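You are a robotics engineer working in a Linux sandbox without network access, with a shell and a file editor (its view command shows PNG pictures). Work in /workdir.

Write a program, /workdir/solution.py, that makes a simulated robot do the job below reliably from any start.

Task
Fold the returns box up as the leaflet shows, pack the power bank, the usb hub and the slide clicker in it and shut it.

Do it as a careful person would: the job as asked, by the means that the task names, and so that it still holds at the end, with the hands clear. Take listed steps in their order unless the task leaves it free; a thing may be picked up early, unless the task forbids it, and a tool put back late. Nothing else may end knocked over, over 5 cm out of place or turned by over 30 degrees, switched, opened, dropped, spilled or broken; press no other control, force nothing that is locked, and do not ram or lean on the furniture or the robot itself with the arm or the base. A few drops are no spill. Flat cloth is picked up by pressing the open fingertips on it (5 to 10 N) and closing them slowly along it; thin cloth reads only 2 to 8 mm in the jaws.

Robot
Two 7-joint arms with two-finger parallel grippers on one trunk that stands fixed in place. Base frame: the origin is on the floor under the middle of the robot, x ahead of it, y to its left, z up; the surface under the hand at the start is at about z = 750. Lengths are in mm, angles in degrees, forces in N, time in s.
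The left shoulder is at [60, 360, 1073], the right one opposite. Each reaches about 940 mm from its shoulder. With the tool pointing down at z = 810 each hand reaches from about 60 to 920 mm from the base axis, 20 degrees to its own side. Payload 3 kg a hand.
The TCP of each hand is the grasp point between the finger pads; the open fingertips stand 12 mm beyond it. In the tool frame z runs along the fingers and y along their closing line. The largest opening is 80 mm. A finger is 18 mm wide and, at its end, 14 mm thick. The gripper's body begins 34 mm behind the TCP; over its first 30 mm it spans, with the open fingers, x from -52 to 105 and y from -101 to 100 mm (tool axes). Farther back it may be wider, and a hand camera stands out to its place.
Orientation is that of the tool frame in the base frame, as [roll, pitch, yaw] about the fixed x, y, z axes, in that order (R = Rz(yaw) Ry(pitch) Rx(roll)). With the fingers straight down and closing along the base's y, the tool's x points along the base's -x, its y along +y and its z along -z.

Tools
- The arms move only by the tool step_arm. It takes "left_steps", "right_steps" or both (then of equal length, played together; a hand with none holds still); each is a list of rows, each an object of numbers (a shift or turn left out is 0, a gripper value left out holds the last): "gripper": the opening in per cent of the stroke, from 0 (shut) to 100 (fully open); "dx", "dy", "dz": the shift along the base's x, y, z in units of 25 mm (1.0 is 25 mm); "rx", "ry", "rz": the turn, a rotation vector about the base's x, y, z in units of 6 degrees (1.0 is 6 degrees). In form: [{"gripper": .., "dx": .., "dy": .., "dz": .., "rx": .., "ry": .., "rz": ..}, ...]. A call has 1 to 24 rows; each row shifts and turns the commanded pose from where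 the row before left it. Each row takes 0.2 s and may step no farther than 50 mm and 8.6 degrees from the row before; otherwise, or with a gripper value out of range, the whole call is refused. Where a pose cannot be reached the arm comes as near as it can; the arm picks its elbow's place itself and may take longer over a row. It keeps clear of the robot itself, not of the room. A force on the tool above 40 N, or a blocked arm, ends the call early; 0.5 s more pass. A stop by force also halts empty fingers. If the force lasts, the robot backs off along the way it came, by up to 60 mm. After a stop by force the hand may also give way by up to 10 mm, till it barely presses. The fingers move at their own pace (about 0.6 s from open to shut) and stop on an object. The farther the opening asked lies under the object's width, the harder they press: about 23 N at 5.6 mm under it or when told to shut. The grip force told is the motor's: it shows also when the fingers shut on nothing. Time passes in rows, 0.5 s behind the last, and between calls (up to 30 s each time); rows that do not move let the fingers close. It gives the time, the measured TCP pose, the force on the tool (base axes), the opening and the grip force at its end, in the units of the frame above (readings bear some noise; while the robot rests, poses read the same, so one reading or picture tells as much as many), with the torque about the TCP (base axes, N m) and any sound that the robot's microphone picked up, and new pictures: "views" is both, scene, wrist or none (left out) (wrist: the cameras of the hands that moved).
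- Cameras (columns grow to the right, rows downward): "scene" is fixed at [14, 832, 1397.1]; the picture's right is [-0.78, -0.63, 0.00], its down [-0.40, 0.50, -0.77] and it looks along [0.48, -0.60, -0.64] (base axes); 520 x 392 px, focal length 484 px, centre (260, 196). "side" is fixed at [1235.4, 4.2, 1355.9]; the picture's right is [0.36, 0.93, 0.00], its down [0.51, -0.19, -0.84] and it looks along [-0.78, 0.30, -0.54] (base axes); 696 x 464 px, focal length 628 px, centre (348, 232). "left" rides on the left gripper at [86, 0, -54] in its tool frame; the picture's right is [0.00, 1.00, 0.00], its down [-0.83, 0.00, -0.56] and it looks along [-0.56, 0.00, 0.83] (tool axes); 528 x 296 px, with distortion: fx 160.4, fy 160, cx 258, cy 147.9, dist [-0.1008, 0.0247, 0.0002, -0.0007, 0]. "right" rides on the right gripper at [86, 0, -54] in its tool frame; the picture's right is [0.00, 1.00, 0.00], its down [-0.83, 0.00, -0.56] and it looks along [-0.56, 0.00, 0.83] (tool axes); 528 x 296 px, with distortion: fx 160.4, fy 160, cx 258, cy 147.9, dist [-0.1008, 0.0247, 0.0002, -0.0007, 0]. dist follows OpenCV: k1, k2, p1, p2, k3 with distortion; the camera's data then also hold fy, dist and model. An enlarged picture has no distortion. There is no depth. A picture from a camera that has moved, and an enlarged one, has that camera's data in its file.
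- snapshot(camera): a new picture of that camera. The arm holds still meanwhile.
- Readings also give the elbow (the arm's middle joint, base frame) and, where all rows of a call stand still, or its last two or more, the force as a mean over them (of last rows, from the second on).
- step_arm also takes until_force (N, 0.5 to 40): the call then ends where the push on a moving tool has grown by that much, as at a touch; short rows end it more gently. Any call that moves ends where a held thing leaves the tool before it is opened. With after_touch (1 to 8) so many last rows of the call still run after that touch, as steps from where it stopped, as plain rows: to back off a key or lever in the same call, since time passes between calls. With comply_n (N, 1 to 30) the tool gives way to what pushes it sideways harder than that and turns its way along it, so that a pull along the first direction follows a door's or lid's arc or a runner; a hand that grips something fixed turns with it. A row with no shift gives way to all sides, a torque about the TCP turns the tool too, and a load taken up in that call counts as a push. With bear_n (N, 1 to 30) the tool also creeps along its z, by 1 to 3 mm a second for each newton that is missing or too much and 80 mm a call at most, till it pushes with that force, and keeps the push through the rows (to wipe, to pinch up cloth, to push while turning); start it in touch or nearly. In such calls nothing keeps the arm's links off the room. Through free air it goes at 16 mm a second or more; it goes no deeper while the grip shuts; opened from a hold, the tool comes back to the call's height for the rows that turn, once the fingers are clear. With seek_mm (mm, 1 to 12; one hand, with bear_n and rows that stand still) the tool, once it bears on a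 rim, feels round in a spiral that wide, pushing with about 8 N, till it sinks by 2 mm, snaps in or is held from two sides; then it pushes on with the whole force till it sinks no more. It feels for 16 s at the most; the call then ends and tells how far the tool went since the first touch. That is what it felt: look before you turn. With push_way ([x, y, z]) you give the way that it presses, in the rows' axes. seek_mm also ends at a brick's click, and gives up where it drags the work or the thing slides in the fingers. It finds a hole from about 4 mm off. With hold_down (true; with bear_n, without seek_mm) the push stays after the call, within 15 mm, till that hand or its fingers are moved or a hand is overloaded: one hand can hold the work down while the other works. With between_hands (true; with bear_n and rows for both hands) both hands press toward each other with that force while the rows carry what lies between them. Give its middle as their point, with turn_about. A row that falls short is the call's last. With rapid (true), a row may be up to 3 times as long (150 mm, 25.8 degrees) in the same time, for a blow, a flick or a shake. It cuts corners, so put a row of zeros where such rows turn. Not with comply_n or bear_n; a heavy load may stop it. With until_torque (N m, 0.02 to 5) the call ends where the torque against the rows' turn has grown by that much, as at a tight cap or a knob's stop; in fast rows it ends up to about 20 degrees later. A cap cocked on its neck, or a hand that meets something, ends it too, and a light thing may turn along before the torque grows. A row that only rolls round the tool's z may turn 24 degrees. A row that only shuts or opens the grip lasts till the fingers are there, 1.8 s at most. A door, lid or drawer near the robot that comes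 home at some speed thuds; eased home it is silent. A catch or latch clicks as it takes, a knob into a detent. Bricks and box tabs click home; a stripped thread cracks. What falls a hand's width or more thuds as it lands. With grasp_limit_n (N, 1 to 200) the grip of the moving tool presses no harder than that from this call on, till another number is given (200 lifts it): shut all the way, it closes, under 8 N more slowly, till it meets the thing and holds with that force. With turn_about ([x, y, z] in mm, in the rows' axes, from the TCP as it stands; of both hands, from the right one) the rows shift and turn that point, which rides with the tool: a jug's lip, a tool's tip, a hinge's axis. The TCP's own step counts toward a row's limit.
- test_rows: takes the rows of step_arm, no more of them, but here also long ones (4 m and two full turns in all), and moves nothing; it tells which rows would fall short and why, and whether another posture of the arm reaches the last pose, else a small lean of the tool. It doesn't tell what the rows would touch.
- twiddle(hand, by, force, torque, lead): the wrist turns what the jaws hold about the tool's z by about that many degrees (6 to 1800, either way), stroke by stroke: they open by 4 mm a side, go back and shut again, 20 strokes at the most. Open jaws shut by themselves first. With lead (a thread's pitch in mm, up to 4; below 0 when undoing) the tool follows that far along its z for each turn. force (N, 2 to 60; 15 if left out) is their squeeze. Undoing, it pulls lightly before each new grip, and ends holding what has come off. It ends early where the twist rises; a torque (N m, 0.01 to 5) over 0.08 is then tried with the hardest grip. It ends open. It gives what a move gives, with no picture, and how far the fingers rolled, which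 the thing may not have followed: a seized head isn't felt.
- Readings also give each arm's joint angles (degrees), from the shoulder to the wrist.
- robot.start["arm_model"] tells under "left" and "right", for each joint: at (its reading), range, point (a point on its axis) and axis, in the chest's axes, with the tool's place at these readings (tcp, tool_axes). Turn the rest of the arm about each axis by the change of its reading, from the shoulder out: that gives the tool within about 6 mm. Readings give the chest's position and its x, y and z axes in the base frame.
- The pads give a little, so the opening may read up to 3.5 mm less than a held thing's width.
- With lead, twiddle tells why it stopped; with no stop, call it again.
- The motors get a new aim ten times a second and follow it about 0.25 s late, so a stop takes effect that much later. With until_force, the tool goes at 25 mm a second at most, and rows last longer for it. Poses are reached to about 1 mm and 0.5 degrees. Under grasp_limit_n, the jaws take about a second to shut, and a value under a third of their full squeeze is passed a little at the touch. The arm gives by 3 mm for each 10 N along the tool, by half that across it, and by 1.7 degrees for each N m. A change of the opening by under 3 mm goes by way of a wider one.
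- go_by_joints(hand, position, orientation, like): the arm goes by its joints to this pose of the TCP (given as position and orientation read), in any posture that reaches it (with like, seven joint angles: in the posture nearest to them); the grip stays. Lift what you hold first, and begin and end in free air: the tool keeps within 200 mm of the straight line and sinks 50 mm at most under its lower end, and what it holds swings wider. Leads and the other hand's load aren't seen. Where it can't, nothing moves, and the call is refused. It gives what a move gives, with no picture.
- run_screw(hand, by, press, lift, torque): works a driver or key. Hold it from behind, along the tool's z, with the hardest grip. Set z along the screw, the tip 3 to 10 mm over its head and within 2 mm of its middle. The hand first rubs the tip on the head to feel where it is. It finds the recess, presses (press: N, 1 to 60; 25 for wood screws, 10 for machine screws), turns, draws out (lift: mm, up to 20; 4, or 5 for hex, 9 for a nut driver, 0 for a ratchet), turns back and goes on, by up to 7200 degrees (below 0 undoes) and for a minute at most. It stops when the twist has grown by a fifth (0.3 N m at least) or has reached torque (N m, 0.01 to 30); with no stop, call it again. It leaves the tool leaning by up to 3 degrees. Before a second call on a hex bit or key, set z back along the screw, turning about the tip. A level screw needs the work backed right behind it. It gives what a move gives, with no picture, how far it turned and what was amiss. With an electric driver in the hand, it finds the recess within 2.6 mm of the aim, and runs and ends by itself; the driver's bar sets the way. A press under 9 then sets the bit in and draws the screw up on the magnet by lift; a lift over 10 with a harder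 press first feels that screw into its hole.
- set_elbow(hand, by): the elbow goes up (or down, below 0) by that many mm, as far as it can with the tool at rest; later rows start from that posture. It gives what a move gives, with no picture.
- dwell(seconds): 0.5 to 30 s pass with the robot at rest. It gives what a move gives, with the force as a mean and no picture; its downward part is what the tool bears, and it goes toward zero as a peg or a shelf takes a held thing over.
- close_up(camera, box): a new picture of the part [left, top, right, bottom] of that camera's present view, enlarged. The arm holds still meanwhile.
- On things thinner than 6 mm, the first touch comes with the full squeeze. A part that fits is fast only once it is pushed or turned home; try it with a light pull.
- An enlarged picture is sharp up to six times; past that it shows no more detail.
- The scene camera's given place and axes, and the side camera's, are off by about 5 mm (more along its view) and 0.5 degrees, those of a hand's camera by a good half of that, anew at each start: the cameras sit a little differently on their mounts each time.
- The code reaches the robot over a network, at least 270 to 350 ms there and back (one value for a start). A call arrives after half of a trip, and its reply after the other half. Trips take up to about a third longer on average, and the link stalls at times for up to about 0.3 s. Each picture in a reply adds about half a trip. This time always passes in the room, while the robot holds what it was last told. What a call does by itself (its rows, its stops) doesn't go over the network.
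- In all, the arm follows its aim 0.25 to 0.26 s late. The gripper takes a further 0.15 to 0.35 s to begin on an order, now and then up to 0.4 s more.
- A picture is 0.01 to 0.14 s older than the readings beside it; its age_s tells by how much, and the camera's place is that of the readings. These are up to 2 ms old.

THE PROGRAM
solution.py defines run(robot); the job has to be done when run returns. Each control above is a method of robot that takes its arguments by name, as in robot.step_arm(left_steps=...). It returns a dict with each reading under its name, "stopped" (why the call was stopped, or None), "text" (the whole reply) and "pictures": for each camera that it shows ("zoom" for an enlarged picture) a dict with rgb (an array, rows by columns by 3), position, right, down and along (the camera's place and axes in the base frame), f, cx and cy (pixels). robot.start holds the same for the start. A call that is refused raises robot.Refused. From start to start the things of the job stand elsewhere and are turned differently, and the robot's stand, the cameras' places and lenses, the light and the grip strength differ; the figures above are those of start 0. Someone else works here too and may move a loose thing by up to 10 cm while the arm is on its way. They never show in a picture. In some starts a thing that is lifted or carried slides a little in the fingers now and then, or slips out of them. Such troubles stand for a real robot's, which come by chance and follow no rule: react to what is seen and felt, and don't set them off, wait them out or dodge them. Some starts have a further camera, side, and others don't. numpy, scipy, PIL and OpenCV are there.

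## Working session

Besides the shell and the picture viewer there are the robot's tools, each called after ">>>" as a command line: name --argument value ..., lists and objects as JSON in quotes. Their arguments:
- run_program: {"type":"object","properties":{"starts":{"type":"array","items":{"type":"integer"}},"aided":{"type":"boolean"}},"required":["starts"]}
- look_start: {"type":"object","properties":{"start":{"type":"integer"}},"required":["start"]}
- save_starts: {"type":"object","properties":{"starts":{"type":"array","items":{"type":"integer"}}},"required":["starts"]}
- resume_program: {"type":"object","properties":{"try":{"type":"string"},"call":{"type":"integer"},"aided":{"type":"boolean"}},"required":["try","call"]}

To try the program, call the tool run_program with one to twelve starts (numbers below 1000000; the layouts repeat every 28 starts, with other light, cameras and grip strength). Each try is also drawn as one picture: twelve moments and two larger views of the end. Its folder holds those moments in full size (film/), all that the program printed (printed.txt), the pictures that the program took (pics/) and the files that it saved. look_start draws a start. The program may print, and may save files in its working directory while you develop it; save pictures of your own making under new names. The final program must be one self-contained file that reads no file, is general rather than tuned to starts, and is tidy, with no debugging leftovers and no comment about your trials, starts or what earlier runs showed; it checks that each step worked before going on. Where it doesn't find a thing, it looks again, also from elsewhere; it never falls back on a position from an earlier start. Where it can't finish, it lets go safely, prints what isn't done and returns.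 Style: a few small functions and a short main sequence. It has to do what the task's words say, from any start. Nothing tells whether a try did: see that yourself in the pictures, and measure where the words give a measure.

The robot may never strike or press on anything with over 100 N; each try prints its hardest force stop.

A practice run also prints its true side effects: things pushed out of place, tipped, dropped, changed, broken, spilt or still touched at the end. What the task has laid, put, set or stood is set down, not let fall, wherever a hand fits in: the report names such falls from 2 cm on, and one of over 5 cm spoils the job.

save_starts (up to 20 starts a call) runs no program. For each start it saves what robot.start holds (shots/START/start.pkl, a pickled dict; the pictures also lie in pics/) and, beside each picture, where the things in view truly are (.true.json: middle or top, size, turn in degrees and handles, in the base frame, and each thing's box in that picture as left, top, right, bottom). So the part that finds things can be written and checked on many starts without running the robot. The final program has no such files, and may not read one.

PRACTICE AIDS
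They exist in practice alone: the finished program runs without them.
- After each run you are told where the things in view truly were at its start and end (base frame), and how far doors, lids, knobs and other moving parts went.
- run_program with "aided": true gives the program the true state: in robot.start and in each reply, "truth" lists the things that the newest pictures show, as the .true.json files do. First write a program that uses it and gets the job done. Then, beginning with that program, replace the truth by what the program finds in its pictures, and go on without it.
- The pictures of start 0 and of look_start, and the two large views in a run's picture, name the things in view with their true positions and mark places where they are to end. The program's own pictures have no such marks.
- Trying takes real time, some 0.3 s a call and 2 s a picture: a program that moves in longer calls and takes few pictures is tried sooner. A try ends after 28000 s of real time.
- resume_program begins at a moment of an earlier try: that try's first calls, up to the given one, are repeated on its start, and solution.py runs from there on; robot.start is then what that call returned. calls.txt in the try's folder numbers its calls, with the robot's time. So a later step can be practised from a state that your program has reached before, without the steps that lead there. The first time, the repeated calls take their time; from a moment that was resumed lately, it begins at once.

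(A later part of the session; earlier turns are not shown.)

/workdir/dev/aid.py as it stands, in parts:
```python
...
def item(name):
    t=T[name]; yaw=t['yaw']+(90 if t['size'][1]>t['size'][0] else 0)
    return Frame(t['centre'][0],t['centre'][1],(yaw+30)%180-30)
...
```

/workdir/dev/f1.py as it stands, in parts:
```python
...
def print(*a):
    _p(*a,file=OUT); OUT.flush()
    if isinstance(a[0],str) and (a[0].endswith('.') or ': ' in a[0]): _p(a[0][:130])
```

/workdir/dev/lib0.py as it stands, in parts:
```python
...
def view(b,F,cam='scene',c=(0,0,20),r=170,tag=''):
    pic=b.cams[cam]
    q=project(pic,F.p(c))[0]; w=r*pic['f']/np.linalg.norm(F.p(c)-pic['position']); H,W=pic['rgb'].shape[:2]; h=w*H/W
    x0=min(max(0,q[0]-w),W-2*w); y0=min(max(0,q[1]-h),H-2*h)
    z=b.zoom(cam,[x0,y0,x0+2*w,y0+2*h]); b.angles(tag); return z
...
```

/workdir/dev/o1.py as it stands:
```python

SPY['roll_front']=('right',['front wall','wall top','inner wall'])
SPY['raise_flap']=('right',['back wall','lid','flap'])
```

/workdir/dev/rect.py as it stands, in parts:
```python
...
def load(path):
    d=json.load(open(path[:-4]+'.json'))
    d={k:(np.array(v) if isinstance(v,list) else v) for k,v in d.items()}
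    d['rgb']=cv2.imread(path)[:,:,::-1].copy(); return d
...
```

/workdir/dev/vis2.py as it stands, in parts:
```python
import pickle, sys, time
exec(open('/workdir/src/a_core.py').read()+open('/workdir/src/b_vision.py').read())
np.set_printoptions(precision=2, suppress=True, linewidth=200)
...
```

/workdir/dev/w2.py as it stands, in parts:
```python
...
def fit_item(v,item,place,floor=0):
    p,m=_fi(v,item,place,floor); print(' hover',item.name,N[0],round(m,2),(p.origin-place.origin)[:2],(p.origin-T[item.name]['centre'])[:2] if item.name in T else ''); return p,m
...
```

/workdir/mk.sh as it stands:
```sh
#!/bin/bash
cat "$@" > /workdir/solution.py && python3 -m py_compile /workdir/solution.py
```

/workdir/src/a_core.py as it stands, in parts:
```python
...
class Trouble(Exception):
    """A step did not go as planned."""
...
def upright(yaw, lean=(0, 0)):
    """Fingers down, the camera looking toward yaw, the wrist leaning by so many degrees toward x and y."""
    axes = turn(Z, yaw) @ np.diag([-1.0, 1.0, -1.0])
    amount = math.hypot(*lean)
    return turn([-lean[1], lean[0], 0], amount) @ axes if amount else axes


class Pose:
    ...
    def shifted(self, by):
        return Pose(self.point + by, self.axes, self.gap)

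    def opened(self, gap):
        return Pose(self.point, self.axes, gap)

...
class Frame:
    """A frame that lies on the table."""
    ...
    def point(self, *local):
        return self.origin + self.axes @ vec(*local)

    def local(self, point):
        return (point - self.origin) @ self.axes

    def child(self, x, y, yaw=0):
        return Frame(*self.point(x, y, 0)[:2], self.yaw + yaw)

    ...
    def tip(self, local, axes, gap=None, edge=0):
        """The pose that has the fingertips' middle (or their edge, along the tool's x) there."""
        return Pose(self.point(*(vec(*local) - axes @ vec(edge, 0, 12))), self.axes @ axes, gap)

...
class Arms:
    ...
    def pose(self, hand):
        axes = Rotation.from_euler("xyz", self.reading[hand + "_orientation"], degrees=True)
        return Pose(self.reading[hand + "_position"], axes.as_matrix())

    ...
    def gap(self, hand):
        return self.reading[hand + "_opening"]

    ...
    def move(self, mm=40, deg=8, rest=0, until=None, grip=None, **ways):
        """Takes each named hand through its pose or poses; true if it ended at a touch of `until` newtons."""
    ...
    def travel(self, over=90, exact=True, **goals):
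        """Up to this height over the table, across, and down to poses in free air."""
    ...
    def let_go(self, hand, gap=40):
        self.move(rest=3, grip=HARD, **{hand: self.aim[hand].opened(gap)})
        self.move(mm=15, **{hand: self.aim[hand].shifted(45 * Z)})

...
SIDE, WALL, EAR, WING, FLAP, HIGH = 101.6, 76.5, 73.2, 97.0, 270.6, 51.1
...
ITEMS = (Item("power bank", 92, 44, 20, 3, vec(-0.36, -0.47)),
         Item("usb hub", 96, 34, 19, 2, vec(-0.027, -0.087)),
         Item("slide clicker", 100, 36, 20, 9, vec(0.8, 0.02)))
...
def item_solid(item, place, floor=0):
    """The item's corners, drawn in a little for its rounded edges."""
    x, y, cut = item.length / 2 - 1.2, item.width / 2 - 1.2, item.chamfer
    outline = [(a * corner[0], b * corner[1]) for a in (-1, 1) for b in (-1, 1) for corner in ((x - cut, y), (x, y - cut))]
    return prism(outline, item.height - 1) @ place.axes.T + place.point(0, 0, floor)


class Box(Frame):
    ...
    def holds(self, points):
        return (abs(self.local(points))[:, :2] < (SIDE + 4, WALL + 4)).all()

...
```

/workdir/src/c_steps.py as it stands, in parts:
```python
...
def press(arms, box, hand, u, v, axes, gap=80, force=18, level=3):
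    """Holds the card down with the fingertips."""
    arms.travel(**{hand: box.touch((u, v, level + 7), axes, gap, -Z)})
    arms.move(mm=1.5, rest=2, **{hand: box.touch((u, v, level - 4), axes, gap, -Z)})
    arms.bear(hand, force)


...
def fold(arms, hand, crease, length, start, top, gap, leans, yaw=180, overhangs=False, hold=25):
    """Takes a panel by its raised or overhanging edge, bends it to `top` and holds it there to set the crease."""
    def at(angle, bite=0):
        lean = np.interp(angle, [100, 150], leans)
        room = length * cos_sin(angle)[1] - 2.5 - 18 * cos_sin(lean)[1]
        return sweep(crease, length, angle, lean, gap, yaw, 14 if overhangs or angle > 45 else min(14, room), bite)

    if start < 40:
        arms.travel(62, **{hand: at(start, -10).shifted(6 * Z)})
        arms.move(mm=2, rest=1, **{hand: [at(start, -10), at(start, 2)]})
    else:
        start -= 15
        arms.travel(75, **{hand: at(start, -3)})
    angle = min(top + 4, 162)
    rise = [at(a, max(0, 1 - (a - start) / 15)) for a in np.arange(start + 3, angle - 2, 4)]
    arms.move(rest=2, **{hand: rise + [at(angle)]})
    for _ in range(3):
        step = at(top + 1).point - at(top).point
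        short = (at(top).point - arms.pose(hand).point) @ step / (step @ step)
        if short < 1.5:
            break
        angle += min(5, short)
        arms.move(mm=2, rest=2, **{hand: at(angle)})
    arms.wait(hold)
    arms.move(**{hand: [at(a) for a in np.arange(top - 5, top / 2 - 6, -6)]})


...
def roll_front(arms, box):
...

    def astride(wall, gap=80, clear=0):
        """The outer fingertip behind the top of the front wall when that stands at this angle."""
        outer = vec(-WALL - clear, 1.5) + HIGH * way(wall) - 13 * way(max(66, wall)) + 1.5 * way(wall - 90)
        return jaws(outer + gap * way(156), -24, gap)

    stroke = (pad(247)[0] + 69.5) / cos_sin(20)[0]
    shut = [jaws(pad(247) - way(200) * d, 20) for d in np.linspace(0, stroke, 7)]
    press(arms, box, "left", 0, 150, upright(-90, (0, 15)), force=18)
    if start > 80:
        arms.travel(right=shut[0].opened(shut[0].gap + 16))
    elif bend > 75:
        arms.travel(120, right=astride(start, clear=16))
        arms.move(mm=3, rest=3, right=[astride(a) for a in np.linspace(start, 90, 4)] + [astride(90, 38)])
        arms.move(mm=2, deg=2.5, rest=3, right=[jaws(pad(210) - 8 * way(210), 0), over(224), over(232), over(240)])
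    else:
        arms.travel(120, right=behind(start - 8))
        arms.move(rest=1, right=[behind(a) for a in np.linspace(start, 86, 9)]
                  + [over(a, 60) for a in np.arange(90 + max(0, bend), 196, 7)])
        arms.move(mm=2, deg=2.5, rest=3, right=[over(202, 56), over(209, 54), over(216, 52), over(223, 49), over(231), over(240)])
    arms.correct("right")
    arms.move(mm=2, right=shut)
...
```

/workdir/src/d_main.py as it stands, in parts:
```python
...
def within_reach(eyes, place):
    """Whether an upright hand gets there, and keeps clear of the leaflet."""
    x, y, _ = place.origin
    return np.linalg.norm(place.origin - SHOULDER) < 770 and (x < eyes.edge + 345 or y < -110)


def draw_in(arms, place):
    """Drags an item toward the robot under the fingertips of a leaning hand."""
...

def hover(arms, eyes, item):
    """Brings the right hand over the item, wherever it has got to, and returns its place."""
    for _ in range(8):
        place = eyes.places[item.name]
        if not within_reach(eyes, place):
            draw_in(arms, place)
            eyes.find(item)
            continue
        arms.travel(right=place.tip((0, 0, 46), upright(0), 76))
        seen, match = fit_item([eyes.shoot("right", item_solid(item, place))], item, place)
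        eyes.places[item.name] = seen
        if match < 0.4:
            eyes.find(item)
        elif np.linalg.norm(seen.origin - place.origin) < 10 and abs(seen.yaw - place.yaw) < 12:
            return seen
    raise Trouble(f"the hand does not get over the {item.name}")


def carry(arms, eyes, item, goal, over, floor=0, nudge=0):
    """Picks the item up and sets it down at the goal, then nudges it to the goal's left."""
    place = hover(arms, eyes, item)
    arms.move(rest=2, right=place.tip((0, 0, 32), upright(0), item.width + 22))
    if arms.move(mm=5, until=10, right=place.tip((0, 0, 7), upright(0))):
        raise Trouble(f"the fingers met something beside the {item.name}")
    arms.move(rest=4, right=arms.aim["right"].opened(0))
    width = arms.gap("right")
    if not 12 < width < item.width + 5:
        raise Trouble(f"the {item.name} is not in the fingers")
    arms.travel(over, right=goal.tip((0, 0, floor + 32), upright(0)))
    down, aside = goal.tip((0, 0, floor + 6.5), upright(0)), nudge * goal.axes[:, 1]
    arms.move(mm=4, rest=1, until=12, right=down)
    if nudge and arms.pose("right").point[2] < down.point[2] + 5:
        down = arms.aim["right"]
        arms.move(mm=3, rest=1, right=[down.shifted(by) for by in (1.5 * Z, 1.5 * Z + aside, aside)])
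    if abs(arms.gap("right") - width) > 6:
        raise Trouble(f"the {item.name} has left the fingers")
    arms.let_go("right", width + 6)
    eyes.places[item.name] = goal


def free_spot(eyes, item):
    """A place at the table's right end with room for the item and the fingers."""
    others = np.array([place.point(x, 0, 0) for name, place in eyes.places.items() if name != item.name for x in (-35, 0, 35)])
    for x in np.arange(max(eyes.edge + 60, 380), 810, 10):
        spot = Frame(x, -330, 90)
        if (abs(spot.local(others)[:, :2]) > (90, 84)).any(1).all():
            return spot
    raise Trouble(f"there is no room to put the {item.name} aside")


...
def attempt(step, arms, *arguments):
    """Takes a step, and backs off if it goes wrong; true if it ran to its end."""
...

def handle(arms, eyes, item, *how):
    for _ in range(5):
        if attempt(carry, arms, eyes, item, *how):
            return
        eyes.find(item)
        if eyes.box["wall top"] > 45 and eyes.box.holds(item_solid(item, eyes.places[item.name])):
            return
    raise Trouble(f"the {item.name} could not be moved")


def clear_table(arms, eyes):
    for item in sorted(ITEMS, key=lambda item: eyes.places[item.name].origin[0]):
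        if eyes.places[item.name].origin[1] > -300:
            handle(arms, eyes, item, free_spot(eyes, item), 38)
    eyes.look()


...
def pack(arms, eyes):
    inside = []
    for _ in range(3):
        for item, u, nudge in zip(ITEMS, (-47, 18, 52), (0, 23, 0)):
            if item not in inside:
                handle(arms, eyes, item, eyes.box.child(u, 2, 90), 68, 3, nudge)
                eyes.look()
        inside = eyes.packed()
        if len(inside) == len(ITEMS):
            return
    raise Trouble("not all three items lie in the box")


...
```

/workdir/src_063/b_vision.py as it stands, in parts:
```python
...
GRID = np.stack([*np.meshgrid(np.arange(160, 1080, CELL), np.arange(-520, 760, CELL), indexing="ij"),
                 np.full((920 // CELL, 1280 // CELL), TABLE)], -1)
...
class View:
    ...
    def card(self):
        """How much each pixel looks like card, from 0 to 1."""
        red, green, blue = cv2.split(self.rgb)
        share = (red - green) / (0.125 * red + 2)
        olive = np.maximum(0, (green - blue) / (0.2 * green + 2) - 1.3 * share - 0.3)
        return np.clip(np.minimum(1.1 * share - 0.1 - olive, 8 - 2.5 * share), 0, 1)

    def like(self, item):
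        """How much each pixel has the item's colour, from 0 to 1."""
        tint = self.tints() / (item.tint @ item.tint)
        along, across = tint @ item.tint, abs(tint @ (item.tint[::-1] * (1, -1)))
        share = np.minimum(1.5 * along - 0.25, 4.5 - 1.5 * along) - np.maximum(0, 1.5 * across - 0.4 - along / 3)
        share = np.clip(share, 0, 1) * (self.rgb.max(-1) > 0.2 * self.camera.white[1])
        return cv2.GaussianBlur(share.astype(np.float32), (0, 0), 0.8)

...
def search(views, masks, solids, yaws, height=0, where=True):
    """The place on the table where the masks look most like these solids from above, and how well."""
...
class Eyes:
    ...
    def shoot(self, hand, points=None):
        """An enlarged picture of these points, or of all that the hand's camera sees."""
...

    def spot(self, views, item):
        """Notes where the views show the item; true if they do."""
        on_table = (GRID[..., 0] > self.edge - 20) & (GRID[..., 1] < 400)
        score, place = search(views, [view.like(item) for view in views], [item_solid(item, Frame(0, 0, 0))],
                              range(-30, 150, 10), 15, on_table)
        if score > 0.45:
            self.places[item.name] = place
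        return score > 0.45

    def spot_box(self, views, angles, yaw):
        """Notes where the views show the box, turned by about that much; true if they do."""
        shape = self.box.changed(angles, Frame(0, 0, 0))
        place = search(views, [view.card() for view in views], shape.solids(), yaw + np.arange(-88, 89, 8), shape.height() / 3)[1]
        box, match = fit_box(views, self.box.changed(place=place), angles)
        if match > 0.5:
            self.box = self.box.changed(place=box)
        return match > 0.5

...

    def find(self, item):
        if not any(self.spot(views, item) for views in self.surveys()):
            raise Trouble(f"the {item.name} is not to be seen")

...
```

```bash
cd /workdir; cat runs/064_start7/printed.txt | cut -c1-300; for r in 040_start11 057_start7 063_start7 064_start8; do echo == $r; grep -n -A4 "left the tool" runs/$r/printed.txt runs/$r/out.txt 2>/dev/null | cut -c1-260 | head -12; done; python3 - <<'E'
import pickle,sys
sys.path.insert(0,'/workdir')
L=pickle.load(open('/workdir/runs/064_start7/log.pkl','rb'))
for e in L[-3:]:
    print(e['tag'],e['n'],{k:(v.get('centre'),v.get('yaw')) for k,v in e['T'].items() if k in('usb hub','power bank','slide clicker','returns box')})
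print(L[0]['T'].keys())
E
```

```text
slide_blank: stopped in row 9 (right hand): the force on the tool passed its limit at 40 N (the readings are from after the stop);
roll_front: forced
carry: stopped in row 10 (right hand): the held thing left the tool; the commanded pose is now the measured one
pack: the usb hub is not to be seen
Not done: the box is not packed, not shut.
== 040_start11
runs/040_start11/printed.txt:46:TROUBLE in rolled stopped in row 7 (right hand): the held thing left the tool; the commanded pose is now the measured one
runs/040_start11/printed.txt-47-    fwall=89 inner wall=52 Nbear=90 Nfear=90 Nside=90 Fbear=90 Ffear=90 Fside=90 wall top=97 [495, 18, 751] 1.0 0
runs/040_start11/printed.txt-48-at 550.7 l p[ -0.  107.3  17.1] e[0. 0. 0.] f[ 0.1 -0.5  0.4] o79.8 g0.0 | r p[ -1.1 -66.9  41.8] e[0. 0. 0.] f[ 0.1 -0.5  1.5] o23.6 g3.1
== 057_start7
runs/057_start7/printed.txt:6:carry: stopped in row 8 (right hand): the held thing left the tool; the commanded pose is now the measured one
runs/057_start7/printed.txt-7-find 56 472.0 {'power': [622.0, -330.0, 90.0], 'usb h': [532.0, -330.0, 90.0], 'slide': [724.0, -172.0, 60.0]} 
runs/057_start7/printed.txt-8- hover slide clicker 59 0.7 [3.4 2. ] [-0.6  0. ]
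runs/057_start7/printed.txt:9:carry: stopped in row 9 (right hand): the held thing left the tool; the commanded pose is now the measured one
runs/057_start7/printed.txt-10-find 72 472.0 {'power': [622.0, -330.0, 90.0], 'usb h': [532.0, -330.0, 90.0], 'slide': [720.0, -248.0, 70.0]} 
runs/057_start7/printed.txt-11- hover slide clicker 75 0.72 [1. 2.] [-0.  0.]
runs/057_start7/printed.txt-12-carry 86 171 [708.4 332. ] -4.3 err [ 3.4 -1. ]  clk 0
runs/057_start7/printed.txt-13-slide_blank 109 244 [575.   83.1] -1.2 err [ 1.  -1.9] fw:-8/0 wt:9/-0 iw:11/-0 clk 0
== 063_start7
runs/063_start7/printed.txt:4:carry: stopped in row 13 (right hand): the held thing left the tool; the commanded pose is now the measured one
runs/063_start7/printed.txt-5-find 32 472.0 {'power': [652.0, -192.0, 70.0], 'usb h': [532.0, -330.0, 90.0], 'slide': [796.0, -100.0, 60.0]} 
runs/063_start7/printed.txt-6- hover power bank 35 0.65 [0.7 0.4] [-0.3 -0.6]
runs/063_start7/printed.txt-7-find 56 472.0 {'power': [622.0, -330.0, 90.0], 'usb h': [532.0, -330.0, 90.0], 'slide': [728.0, -124.0, 60.0]} 
runs/063_start7/printed.txt-8- hover slide clicker 59 0.69 [3.5 1.8] [ 0.5 -0.2]
== 064_start8
runs/064_start8/printed.txt:1:carry: stopped in row 9 (right hand): the held thing left the tool; the commanded pose is now the measured one
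runs/064_start8/printed.txt-2-The box is folded up, packed and shut.
--
runs/064_start8/out.txt:5:carry: stopped in row 9 (right hand): the held thing left the tool; the commanded pose is now the measured one
runs/064_start8/out.txt-6-find 29 420.0 {'power': [516.0, -200.0, 100.0], 'usb h': [608.0, -84.0, 120.0], 'slide': [800.0, -76.0, -20.0]} 
runs/064_start8/out.txt-7- hover power bank 32 0.75 [-0.6  1. ] [ 1.4 -0. ]
runs/064_start8/out.txt-8- hover usb hub 43 0.73 [-1.6  3.6] [1.4 0.6]
runs/064_start8/out.txt-9-find 64 420.0 {'power': [480.0, -330.0, 90.0], 'usb h': [570.0, -330.0, 90.0], 'slide': [732.0, -100.0, -20.0]} 
crease_lid 448 {'returns box': ([592.0, 26.0, 751.0], -3.0), 'power bank': ([623.0, -330.0, 760.0], -180.0), 'usb hub': ([534.0, -328.0, 759.0], 90.0), 'slide clicker': ([712.0, -331.0, 760.0], -180.0)}
carry 464 {'returns box': ([592.0, 26.0, 751.0], -3.0), 'power bank': ([548.0, 33.0, 763.0], 177.0), 'usb hub': ([534.0, -328.0, 759.0], 90.0), 'slide clicker': ([712.0, -331.0, 760.0], -180.0)}
find 490 {'returns box': ([592.0, 26.0, 751.0], -3.0), 'power bank': ([548.0, 33.0, 763.0], 177.0), 'usb hub': ([559.0, -48.0, 17.0], 133.0), 'slide clicker': ([712.0, -331.0, 760.0], -180.0)}
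dict_keys(['returns box', 'power bank', 'inside', 'usb hub', 'slide clicker', 'near back ear', 'near side', 'near wing', 'back wall', 'lid', 'near front ear'])
```

View /workdir/runs/064_start7/film.png

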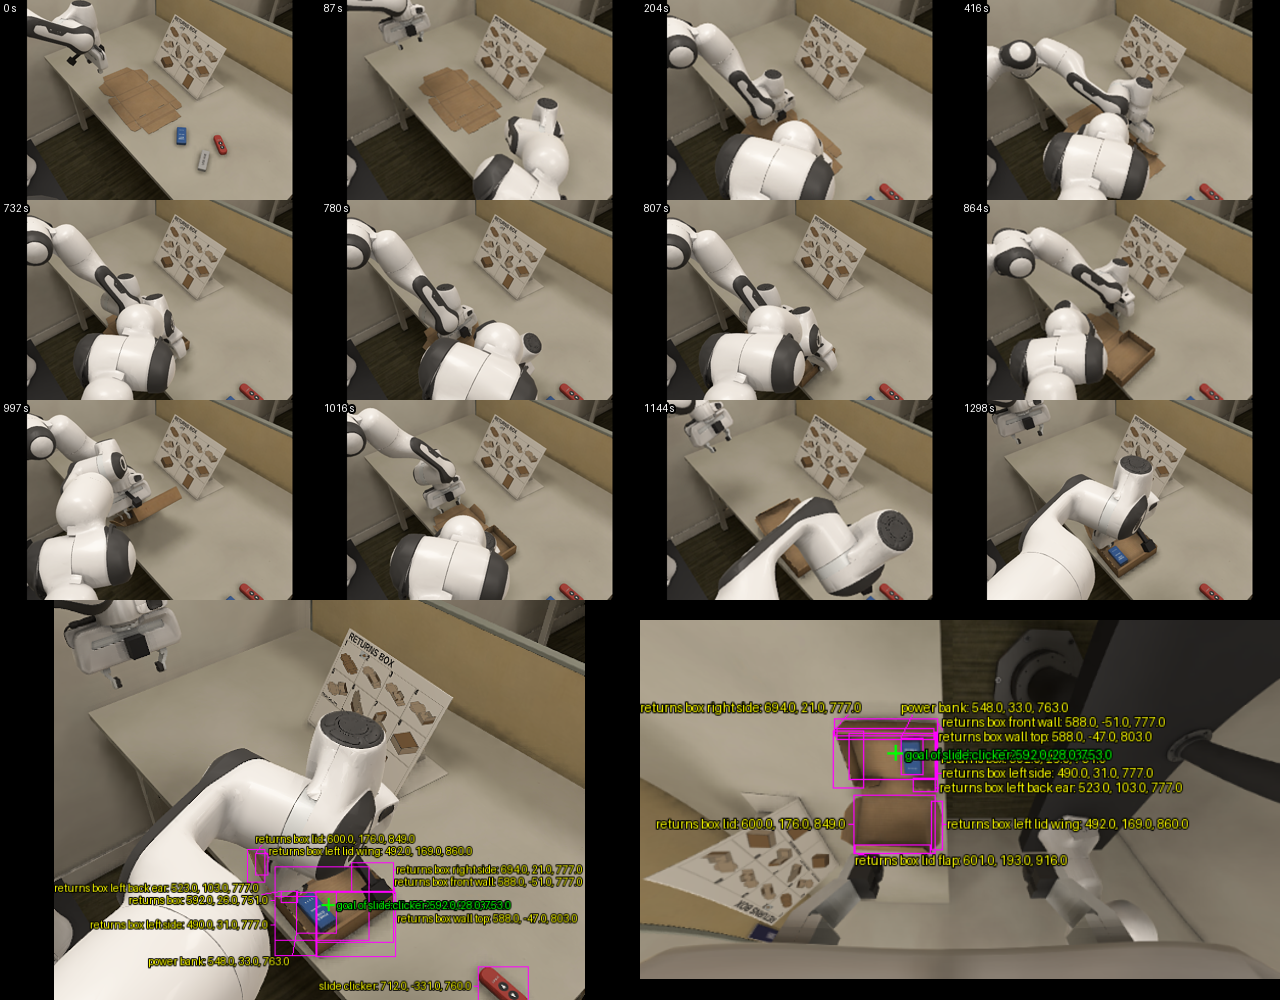

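```bash
cd /workdir; cp -r src src_064; python3 - <<'E'
import re
p='src/c_steps.py'; s=open(p).read()
s=s.replace('''    press(arms, box, "left", 0, 150, upright(-90, (0, 15)), force=18)
    if start > 80:''','''    press(arms, box, "left", 0, 180, upright(-90, (0, 20)), force=18)
    if start > 80:''')
s=s.replace('''[astride(a) for a in np.linspace(start, 90, 4)] + [astride(90, 38)])''','''[astride(a) for a in np.linspace(start, 90, 4)] + [astride(90, g) for g in range(74, 37, -6)])''')
open(p,'w').write(s)

p='src/d_main.py'; s=open(p).read()
old=s[s.index('def hover('):s.index('def free_spot(')]
new='''def hover(arms, eyes, item):
    """Brings the right hand over the item, wherever it has got to, and returns its place."""
    for _ in range(8):
        place = eyes.places[item.name]
        if not within_reach(eyes, place):
            draw_in(arms, place)
            eyes.find(item)
            continue
        floor = eyes.floor(place)
        arms.travel(right=place.tip((0, 0, 62 if floor else 46), upright(0), 76))
        seen, match = fit_item([eyes.shoot("right", item_solid(item, place))], item, place, floor)
        eyes.places[item.name] = seen
        if match < 0.4:
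            eyes.find(item)
        elif np.linalg.norm(seen.origin - place.origin) < 10 and abs(seen.yaw - place.yaw) < 12:
            return seen
    raise Trouble(f"the hand does not get over the {item.name}")


def pick(arms, eyes, item):
    """Takes the item in the right hand, and returns the opening at which it is held."""
    place = hover(arms, eyes, item)
    floor = eyes.floor(place)
    arms.move(rest=2, right=place.tip((0, 0, 62 if floor else 32), upright(0), item.width + (10 if floor else 22)))
    if arms.move(mm=5, until=10, right=place.tip((0, 0, floor + 7), upright(0))):
        raise Trouble(f"the fingers met something beside the {item.name}")
    arms.move(rest=6, grip=12, right=arms.aim["right"].opened(0))
    if not 12 < arms.gap("right") < item.width + 5:
        raise Trouble(f"the {item.name} is not in the fingers")
    return arms.gap("right")


def carry(arms, eyes, item, goal, nudge=0):
    """Carries the item low over the table, sets it down at the goal and nudges it to the goal's left."""
    width, floor = pick(arms, eyes, item), eyes.floor(goal)
    if floor and eyes.box.local(arms.aim["right"].point)[1] < -150:
        arms.travel(38, exact=False, right=goal.tip((-150, 0, 38), upright(0)))
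    arms.travel(68 if floor else 38, right=goal.tip((0, 0, floor + 32), upright(0)))
    down, aside = goal.tip((0, 0, floor + 6.5), upright(0)), nudge * goal.axes[:, 1]
    arms.move(mm=4, rest=1, until=12, right=down)
    if nudge and arms.pose("right").point[2] < down.point[2] + 5:
        down = arms.aim["right"]
        arms.move(mm=3, rest=1, right=[down.shifted(by) for by in (1.5 * Z, 1.5 * Z + aside, aside)])
    if abs(arms.gap("right") - width) > 6:
        raise Trouble(f"the {item.name} has left the fingers")
    arms.let_go("right", width + 6)
    eyes.places[item.name] = goal


'''
s=s.replace(old,new)
old=s[s.index('def handle('):s.index('def clear_table(')]
new='''def handle(arms, eyes, item, *how):
    """Carries the item; if it slips, finds it and tries again, unless it lies in the tray where no fingers fit."""
    for tries in range(6):
        packed = eyes.floor(eyes.places[item.name])
        if attempt(carry, arms, eyes, item, *how):
            return
        eyes.find(item)
        if packed and eyes.floor(eyes.places[item.name]):
            return
    raise Trouble(f"the {item.name} could not be moved")


'''.replace("for tries in","for _ in")
s=s.replace(old,new)
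s=s.replace("free_spot(eyes, item), 38)","free_spot(eyes, item))").replace("eyes.box.child(u, 2, 90), 68, 3, nudge)","eyes.box.child(u, 2, 90), nudge)")
open(p,'w').write(s)

p='src/b_vision.py'; s=open(p).read()
s=s.replace('''    def find(self, item):
        if not any(''','''    def floor(self, place):
        """How high above the table an item lies at that place: in the tray it lies on the card."""
        return 3 if self.box["wall top"] > 45 and self.box.holds(place.origin[None]) else 0

    def find(self, item):
        if self.box["wall top"] > 45 and item in self.packed():
            return
        if not any(''')
open(p,'w').write(s)
E
grep -n "def packed" -A8 src/b_vision.py
cat > dev/f2.py <<'E'

_p=print; OUT=open('out.txt','w')
def print(*a):
    _p(*a,file=OUT); OUT.flush()
    if isinstance(a[0],str) and (a[0].endswith('.') or ': ' in a[0]): _p(a[0][:130])
E
./mk.sh src/*.py dev/w2.py dev/o1.py dev/f2.py
```

```text
285:    def packed(self):
286-        """The items that a look from above shows lying in the tray."""
287-        self.arms.travel(exact=False, right=looking(self.box.point(0, -70, 330), self.box.point(0, 0, 0)))
288-        views = [self.shoot("right", self.box.solids()[0])]
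289-        return [item for item in ITEMS if self.spot(views, item) and self.box.holds(item_solid(item, self.places[item.name]))]
```

```bash
cd /workdir; python3 - <<'E'
p='src/b_vision.py'; s=open(p).read()
old=s[s.index('    def spot(self, views, item):'):s.index('    def spot_box(')]
new='''    def spot(self, views, item, where=None):
        """Notes where the views show the item, on the table or in that part of the grid; true if they do."""
        if where is None:
            where = (GRID[..., 0] > self.edge - 20) & (GRID[..., 1] < 400)
        score, place = search(views, [view.like(item) for view in views], [item_solid(item, Frame(0, 0, 0))],
                              range(-30, 150, 10), 15, where)
        if score > 0.45:
            self.places[item.name] = place
        return score > 0.45

'''
s=s.replace(old,new)
s=s.replace('''        return [item for item in ITEMS if self.spot(views, item) and self.box.holds(item_solid(item, self.places[item.name]))]''',
'''        tray = (abs(self.box.local(GRID))[..., :2] < (SIDE, WALL)).all(-1)
        return [item for item in ITEMS if self.spot(views, item, tray) and self.box.holds(item_solid(item, self.places[item.name]))]''')
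open(p,'w').write(s)
E
./mk.sh src/*.py dev/w2.py dev/o1.py dev/f2.py
```

```text
(no output)
```

>>> run_program --starts '[7,9,1,2,3,4,5,6,10,13,14,15]' --aided true

```text
start 7: the program ran to its end; ended at 1469 s after 549 calls; force stops 0; side effects: none; picture: runs/065_start7/film.png
truly, at the start (base frame, mm): returns box middle [705.0, 333.0, 751.0], turned -4.0 degrees; power bank middle [700.0, 49.0, 760.0], turned 137.0 degrees; returns box inside top [705.0, 335.0, 753.0], turned -4.0 degrees; usb hub middle [683.0, -108.0, 759.0], turned 33.0 degrees; slide clicker middle [798.0, -98.0, 760.0], turned 151.0 degrees; returns box left back ear middle [586.0, 444.0, 751.0], turned to 0.0 degrees (shut 90.0, open 0.0); returns box left side middle [578.0, 343.0, 751.0], turned to 0.0 degrees (shut 90.0, open 0.0); returns box left lid wing middle [604.0, 544.0, 751.0], turned to 0.0 degrees (shut 90.0, open 0.0); returns box back wall middle [713.0, 435.0, 751.0], turned to -0.0 degrees (shut 90.0, open 0.0); returns box left front ear middle [570.0, 241.0, 751.0], turned to -0.0 degrees (shut 90.0, open 0.0); returns box lid middle [720.0, 532.0, 751.0], turned to 0.0 degrees (shut 90.0, open 0.0); returns box front wall middle [697.0, 231.0, 751.0], turned to -0.0 degrees (shut 90.0, open 0.0); returns box lid flap middle [727.0, 624.0, 751.0], turned to 0.0 degrees (shut 90.0, open 0.0); returns box wall top middle [695.0, 202.0, 751.0], turned to -0.0 degrees (shut 90.0, open 0.0); returns box inner wall middle [692.0, 174.0, 751.0], turned to -0.0 degrees (shut 90.0, open 0.0); returns box right back ear middle [839.0, 425.0, 751.0], turned to 0.0 degrees (shut 90.0, open 0.0)
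truly, at the end (base frame, mm): returns box middle [590.0, 2.0, 751.0], turned -90.0 degrees; power bank middle [595.0, 67.0, 763.0], turned 90.0 degrees; returns box inside top [592.0, 2.0, 753.0], turned -90.0 degrees; usb hub middle [590.0, 6.0, 762.0], turned 0.0 degrees; slide clicker middle [594.0, -51.0, 763.0], turned 90.0 degrees; returns box right lid wing middle [593.0, -96.0, 783.0], turned to 87.8 degrees (shut 90.0, open 0.0); returns box right front ear middle [517.0, -70.0, 777.0], turned to 89.6 degrees (shut 90.0, open 0.0); returns box right side middle [590.0, -100.0, 777.0], turned to 89.2 degrees (shut 90.0, open 0.0); returns box wall top middle [517.0, 2.0, 803.0], turned to 85.9 degrees (shut 90.0, open 0.0); returns box lid middle [597.0, 2.0, 803.0], turned to 91.7 degrees (shut 90.0, open 0.0); returns box lid flap middle [530.0, 2.0, 782.0], turned to 101.6 degrees (shut 90.0, open 0.0)
truly, parts that move: returns box left back ear turns from 90 (shut) to 0 (open) degrees: 0 at the start, -45.2 to 151 on the way, 89.4 at the end; returns box left side turns from 90 (shut) to 0 (open) degrees: 0 at the start, 0 to 150.8 on the way, 90.1 at the end; returns box left lid wing turns from 90 (shut) to 0 (open) degrees: 0 at the start, 0 to 104.4 on the way, 88 at the end; returns box back wall turns from 90 (shut) to 0 (open) degrees: -0 at the start, -1.3 to 45.4 on the way, 44.5 at the end; returns box left front ear turns from 90 (shut) to 0 (open) degrees: -0 at the start, -45.3 to 151 on the way, 89.6 at the end; returns box lid turns from 90 (shut) to 0 (open) degrees: 0 at the start, -0.2 to 91.7 on the way, 91.7 at the end; returns box front wall turns from 90 (shut) to 0 (open) degrees: -0 at the start, -1 to 90.5 on the way, 89.4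 at the end; returns box lid flap turns from 90 (shut) to 0 (open) degrees: 0 at the start, 0 to 169.2 on the way, 101.6 at the end
carry: stopped in row 7 (right hand): the held thing left the tool; the commanded pose is now the measured one
carry: stopped in row 9 (right hand): the held thing left the tool; the commanded pose is now the measured one
The box is folded up, packed and shut.

start 9: the program ran to its end; ended at 1455 s after 554 calls; force stops 2, the hardest at 43 N; side effects: none; picture: runs/065_start9/film.png
truly, at the start (base frame, mm): returns box middle [448.0, 176.0, 751.0], turned 24.0 degrees; power bank middle [367.0, -133.0, 760.0], turned 86.0 degrees; returns box inside top [447.0, 177.0, 753.0], turned 24.0 degrees; usb hub middle [468.0, -219.0, 759.0], turned -77.0 degrees; slide clicker middle [584.0, -98.0, 760.0], turned -168.0 degrees; returns box right side middle [564.0, 228.0, 751.0], turned to 0.0 degrees (shut 90.0, open 0.0); returns box right back ear middle [521.0, 321.0, 751.0], turned to 0.0 degrees (shut 90.0, open 0.0); returns box back wall middle [406.0, 269.0, 751.0], turned to -0.0 degrees (shut 90.0, open 0.0); returns box right front ear middle [606.0, 135.0, 751.0], turned to -0.0 degrees (shut 90.0, open 0.0); returns box front wall middle [490.0, 83.0, 751.0], turned to -0.0 degrees (shut 90.0, open 0.0); returns box right lid wing middle [470.0, 408.0, 751.0], turned to 0.0 degrees (shut 90.0, open 0.0); returns box inner wall middle [514.0, 31.0, 751.0], turned to -0.0 degrees (shut 90.0, open 0.0); returns box wall top middle [502.0, 56.0, 751.0], turned to -0.0 degrees (shut 90.0, open 0.0); returns box lid middle [365.0, 357.0, 751.0], turned to -0.0 degrees (shut 90.0, open 0.0);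 returns box left side middle [332.0, 123.0, 751.0], turned to 0.0 degrees (shut 90.0, open 0.0); returns box left front ear middle [375.0, 30.0, 751.0], turned to -0.0 degrees (shut 90.0, open 0.0)
truly, at the end (base frame, mm): returns box middle [429.0, 5.0, 751.0], turned -91.0 degrees; power bank middle [439.0, 72.0, 763.0], turned 88.0 degrees; returns box inside top [431.0, 5.0, 753.0], turned -91.0 degrees; usb hub middle [430.0, 11.0, 762.0], turned 179.0 degrees; slide clicker middle [431.0, -48.0, 763.0], turned 90.0 degrees; returns box right lid wing middle [431.0, -92.0, 783.0], turned to 87.9 degrees (shut 90.0, open 0.0); returns box right side middle [428.0, -96.0, 777.0], turned to 89.8 degrees (shut 90.0, open 0.0); returns box right back ear middle [502.0, -68.0, 777.0], turned to 89.5 degrees (shut 90.0, open 0.0); returns box right front ear middle [355.0, -66.0, 777.0], turned to 89.6 degrees (shut 90.0, open 0.0); returns box lid middle [436.0, 5.0, 803.0], turned to 91.5 degrees (shut 90.0, open 0.0); returns box wall top middle [356.0, 6.0, 803.0], turned to 88.4 degrees (shut 90.0, open 0.0); returns box lid flap middle [366.0, 6.0, 782.0], turned to 95.6 degrees (shut 90.0, open 0.0)
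truly, parts that move: returns box right side turns from 90 (shut) to 0 (open) degrees: 0 at the start, 0 to 153.2 on the way, 89.8 at the end; returns box right back ear turns from 90 (shut) to 0 (open) degrees: 0 at the start, -53.7 to 150.2 on the way, 89.5 at the end; returns box back wall turns from 90 (shut) to 0 (open) degrees: -0 at the start, -1.4 to 44.5 on the way, 40.6 at the end; returns box right front ear turns from 90 (shut) to 0 (open) degrees: -0 at the start, -53.7 to 150.6 on the way, 89.6 at the end; returns box front wall turns from 90 (shut) to 0 (open) degrees: -0 at the start, -1.7 to 90.5 on the way, 89.4 at the end; returns box right lid wing turns from 90 (shut) to 0 (open) degrees: 0 at the start, -0.1 to 104.8 on the way, 87.9 at the end; returns box inner wall turns from 90 (shut) to 0 (open) degrees: -0 at the start, -0 to 111.4 on the way, 90.7 at the end; returns box wall top turns from 90 (shut) to 0 (open) degrees: -0 at the start, -0.2 to 98.1 on the way, 88.4 at the end
roll_front: stopped in row 3 (right hand): the force on the tool passed its limit at 43 N (the readings are from after the stop); 
roll_front: stopped in row 23 (left hand): the force on the tool passed its limit at 40 N (the readings are from after the stop); 
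fold_near_wing: right hand out of reach, approached as far as the arm can: row 17 (row 17: the arm would meet the other arm; short
The right hand could not back off: right hand out of reach, approached as far as the arm can: row 4 (row 4: the arm would meet the
The box is folded up, packed and shut.

start 1: the program ran to its end; ended at 1290 s after 482 calls; force stops 1, the hardest at 40 N; side effects: none; picture: runs/065_start1/film.png
truly, at the start (base frame, mm): returns box middle [649.0, 244.0, 751.0], turned -2.0 degrees; power bank middle [448.0, -81.0, 760.0], turned 101.0 degrees; returns box inside top [649.0, 245.0, 753.0], turned -2.0 degrees; usb hub middle [582.0, -121.0, 759.0], turned -77.0 degrees; slide clicker middle [714.0, -30.0, 760.0], turned 15.0 degrees; returns box left side middle [522.0, 249.0, 751.0], turned to 0.0 degrees (shut 90.0, open 0.0); returns box left front ear middle [518.0, 147.0, 751.0], turned to -0.0 degrees (shut 90.0, open 0.0); returns box left back ear middle [527.0, 351.0, 751.0], turned to 0.0 degrees (shut 90.0, open 0.0); returns box front wall middle [645.0, 142.0, 751.0], turned to -0.0 degrees (shut 90.0, open 0.0); returns box wall top middle [644.0, 113.0, 751.0], turned to -0.0 degrees (shut 90.0, open 0.0); returns box back wall middle [654.0, 346.0, 751.0], turned to -0.0 degrees (shut 90.0, open 0.0); returns box inner wall middle [642.0, 84.0, 751.0], turned to -0.0 degrees (shut 90.0, open 0.0); returns box left lid wing middle [541.0, 451.0, 751.0], turned to 0.0 degrees (shut 90.0, open 0.0); returns box lid middle [658.0, 443.0, 751.0], turned to 0.0 degrees (shut 90.0, open 0.0); returns box right side middle [776.0, 238.0, 751.0], turned to 0.0 degrees (shut 90.0, open 0.0);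 returns box right front ear middle [772.0, 136.0, 751.0], turned to -0.0 degrees (shut 90.0, open 0.0)
truly, at the end (base frame, mm): returns box middle [491.0, -1.0, 751.0], turned -89.0 degrees; power bank middle [496.0, 65.0, 763.0], turned 91.0 degrees; returns box inside top [493.0, -1.0, 753.0], turned -89.0 degrees; usb hub middle [496.0, 5.0, 762.0], turned -179.0 degrees; slide clicker middle [496.0, -52.0, 763.0], turned -89.0 degrees; returns box right lid wing middle [496.0, -98.0, 783.0], turned to 87.8 degrees (shut 90.0, open 0.0); returns box right side middle [493.0, -102.0, 777.0], turned to 89.3 degrees (shut 90.0, open 0.0); returns box right front ear middle [419.0, -74.0, 777.0], turned to 89.6 degrees (shut 90.0, open 0.0); returns box wall top middle [418.0, -2.0, 803.0], turned to 87.0 degrees (shut 90.0, open 0.0); returns box right back ear middle [566.0, -73.0, 777.0], turned to 89.5 degrees (shut 90.0, open 0.0); returns box lid middle [497.0, -1.0, 803.0], turned to 91.3 degrees (shut 90.0, open 0.0); returns box lid flap middle [431.0, -2.0, 782.0], turned to 103.3 degrees (shut 90.0, open 0.0); returns box inner wall middle [422.0, -2.0, 778.0], turned to 92.2 degrees (shut 90.0, open 0.0); returns box front wall middle [414.0, -2.0, 777.0], turned to 89.4 degrees (shut 90.0, open 0.0)
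truly, parts that move: returns box left side turns from 90 (shut) to 0 (open) degrees: 0 at the start, 0 to 151.8 on the way, 90 at the end; returns box left front ear turns from 90 (shut) to 0 (open) degrees: -0 at the start, -48.7 to 150.9 on the way, 89.6 at the end; returns box left back ear turns from 90 (shut) to 0 (open) degrees: 0 at the start, -48.6 to 150.9 on the way, 89.6 at the end; returns box front wall turns from 90 (shut) to 0 (open) degrees: -0 at the start, -0.5 to 90.5 on the way, 89.4 at the end; returns box wall top turns from 90 (shut) to 0 (open) degrees: -0 at the start, -0.3 to 98 on the way, 87 at the end; returns box back wall turns from 90 (shut) to 0 (open) degrees: -0 at the start, -0.5 to 45.1 on the way, 44.7 at the end; returns box inner wall turns from 90 (shut) to 0 (open) degrees: -0 at the start, -0 to 109.9 on the way, 92.2 at the end; returns box left lid wing turns from 90 (shut) to 0 (open) degrees: 0 at the start, 0 to 101.6 on the way, 88 at the end
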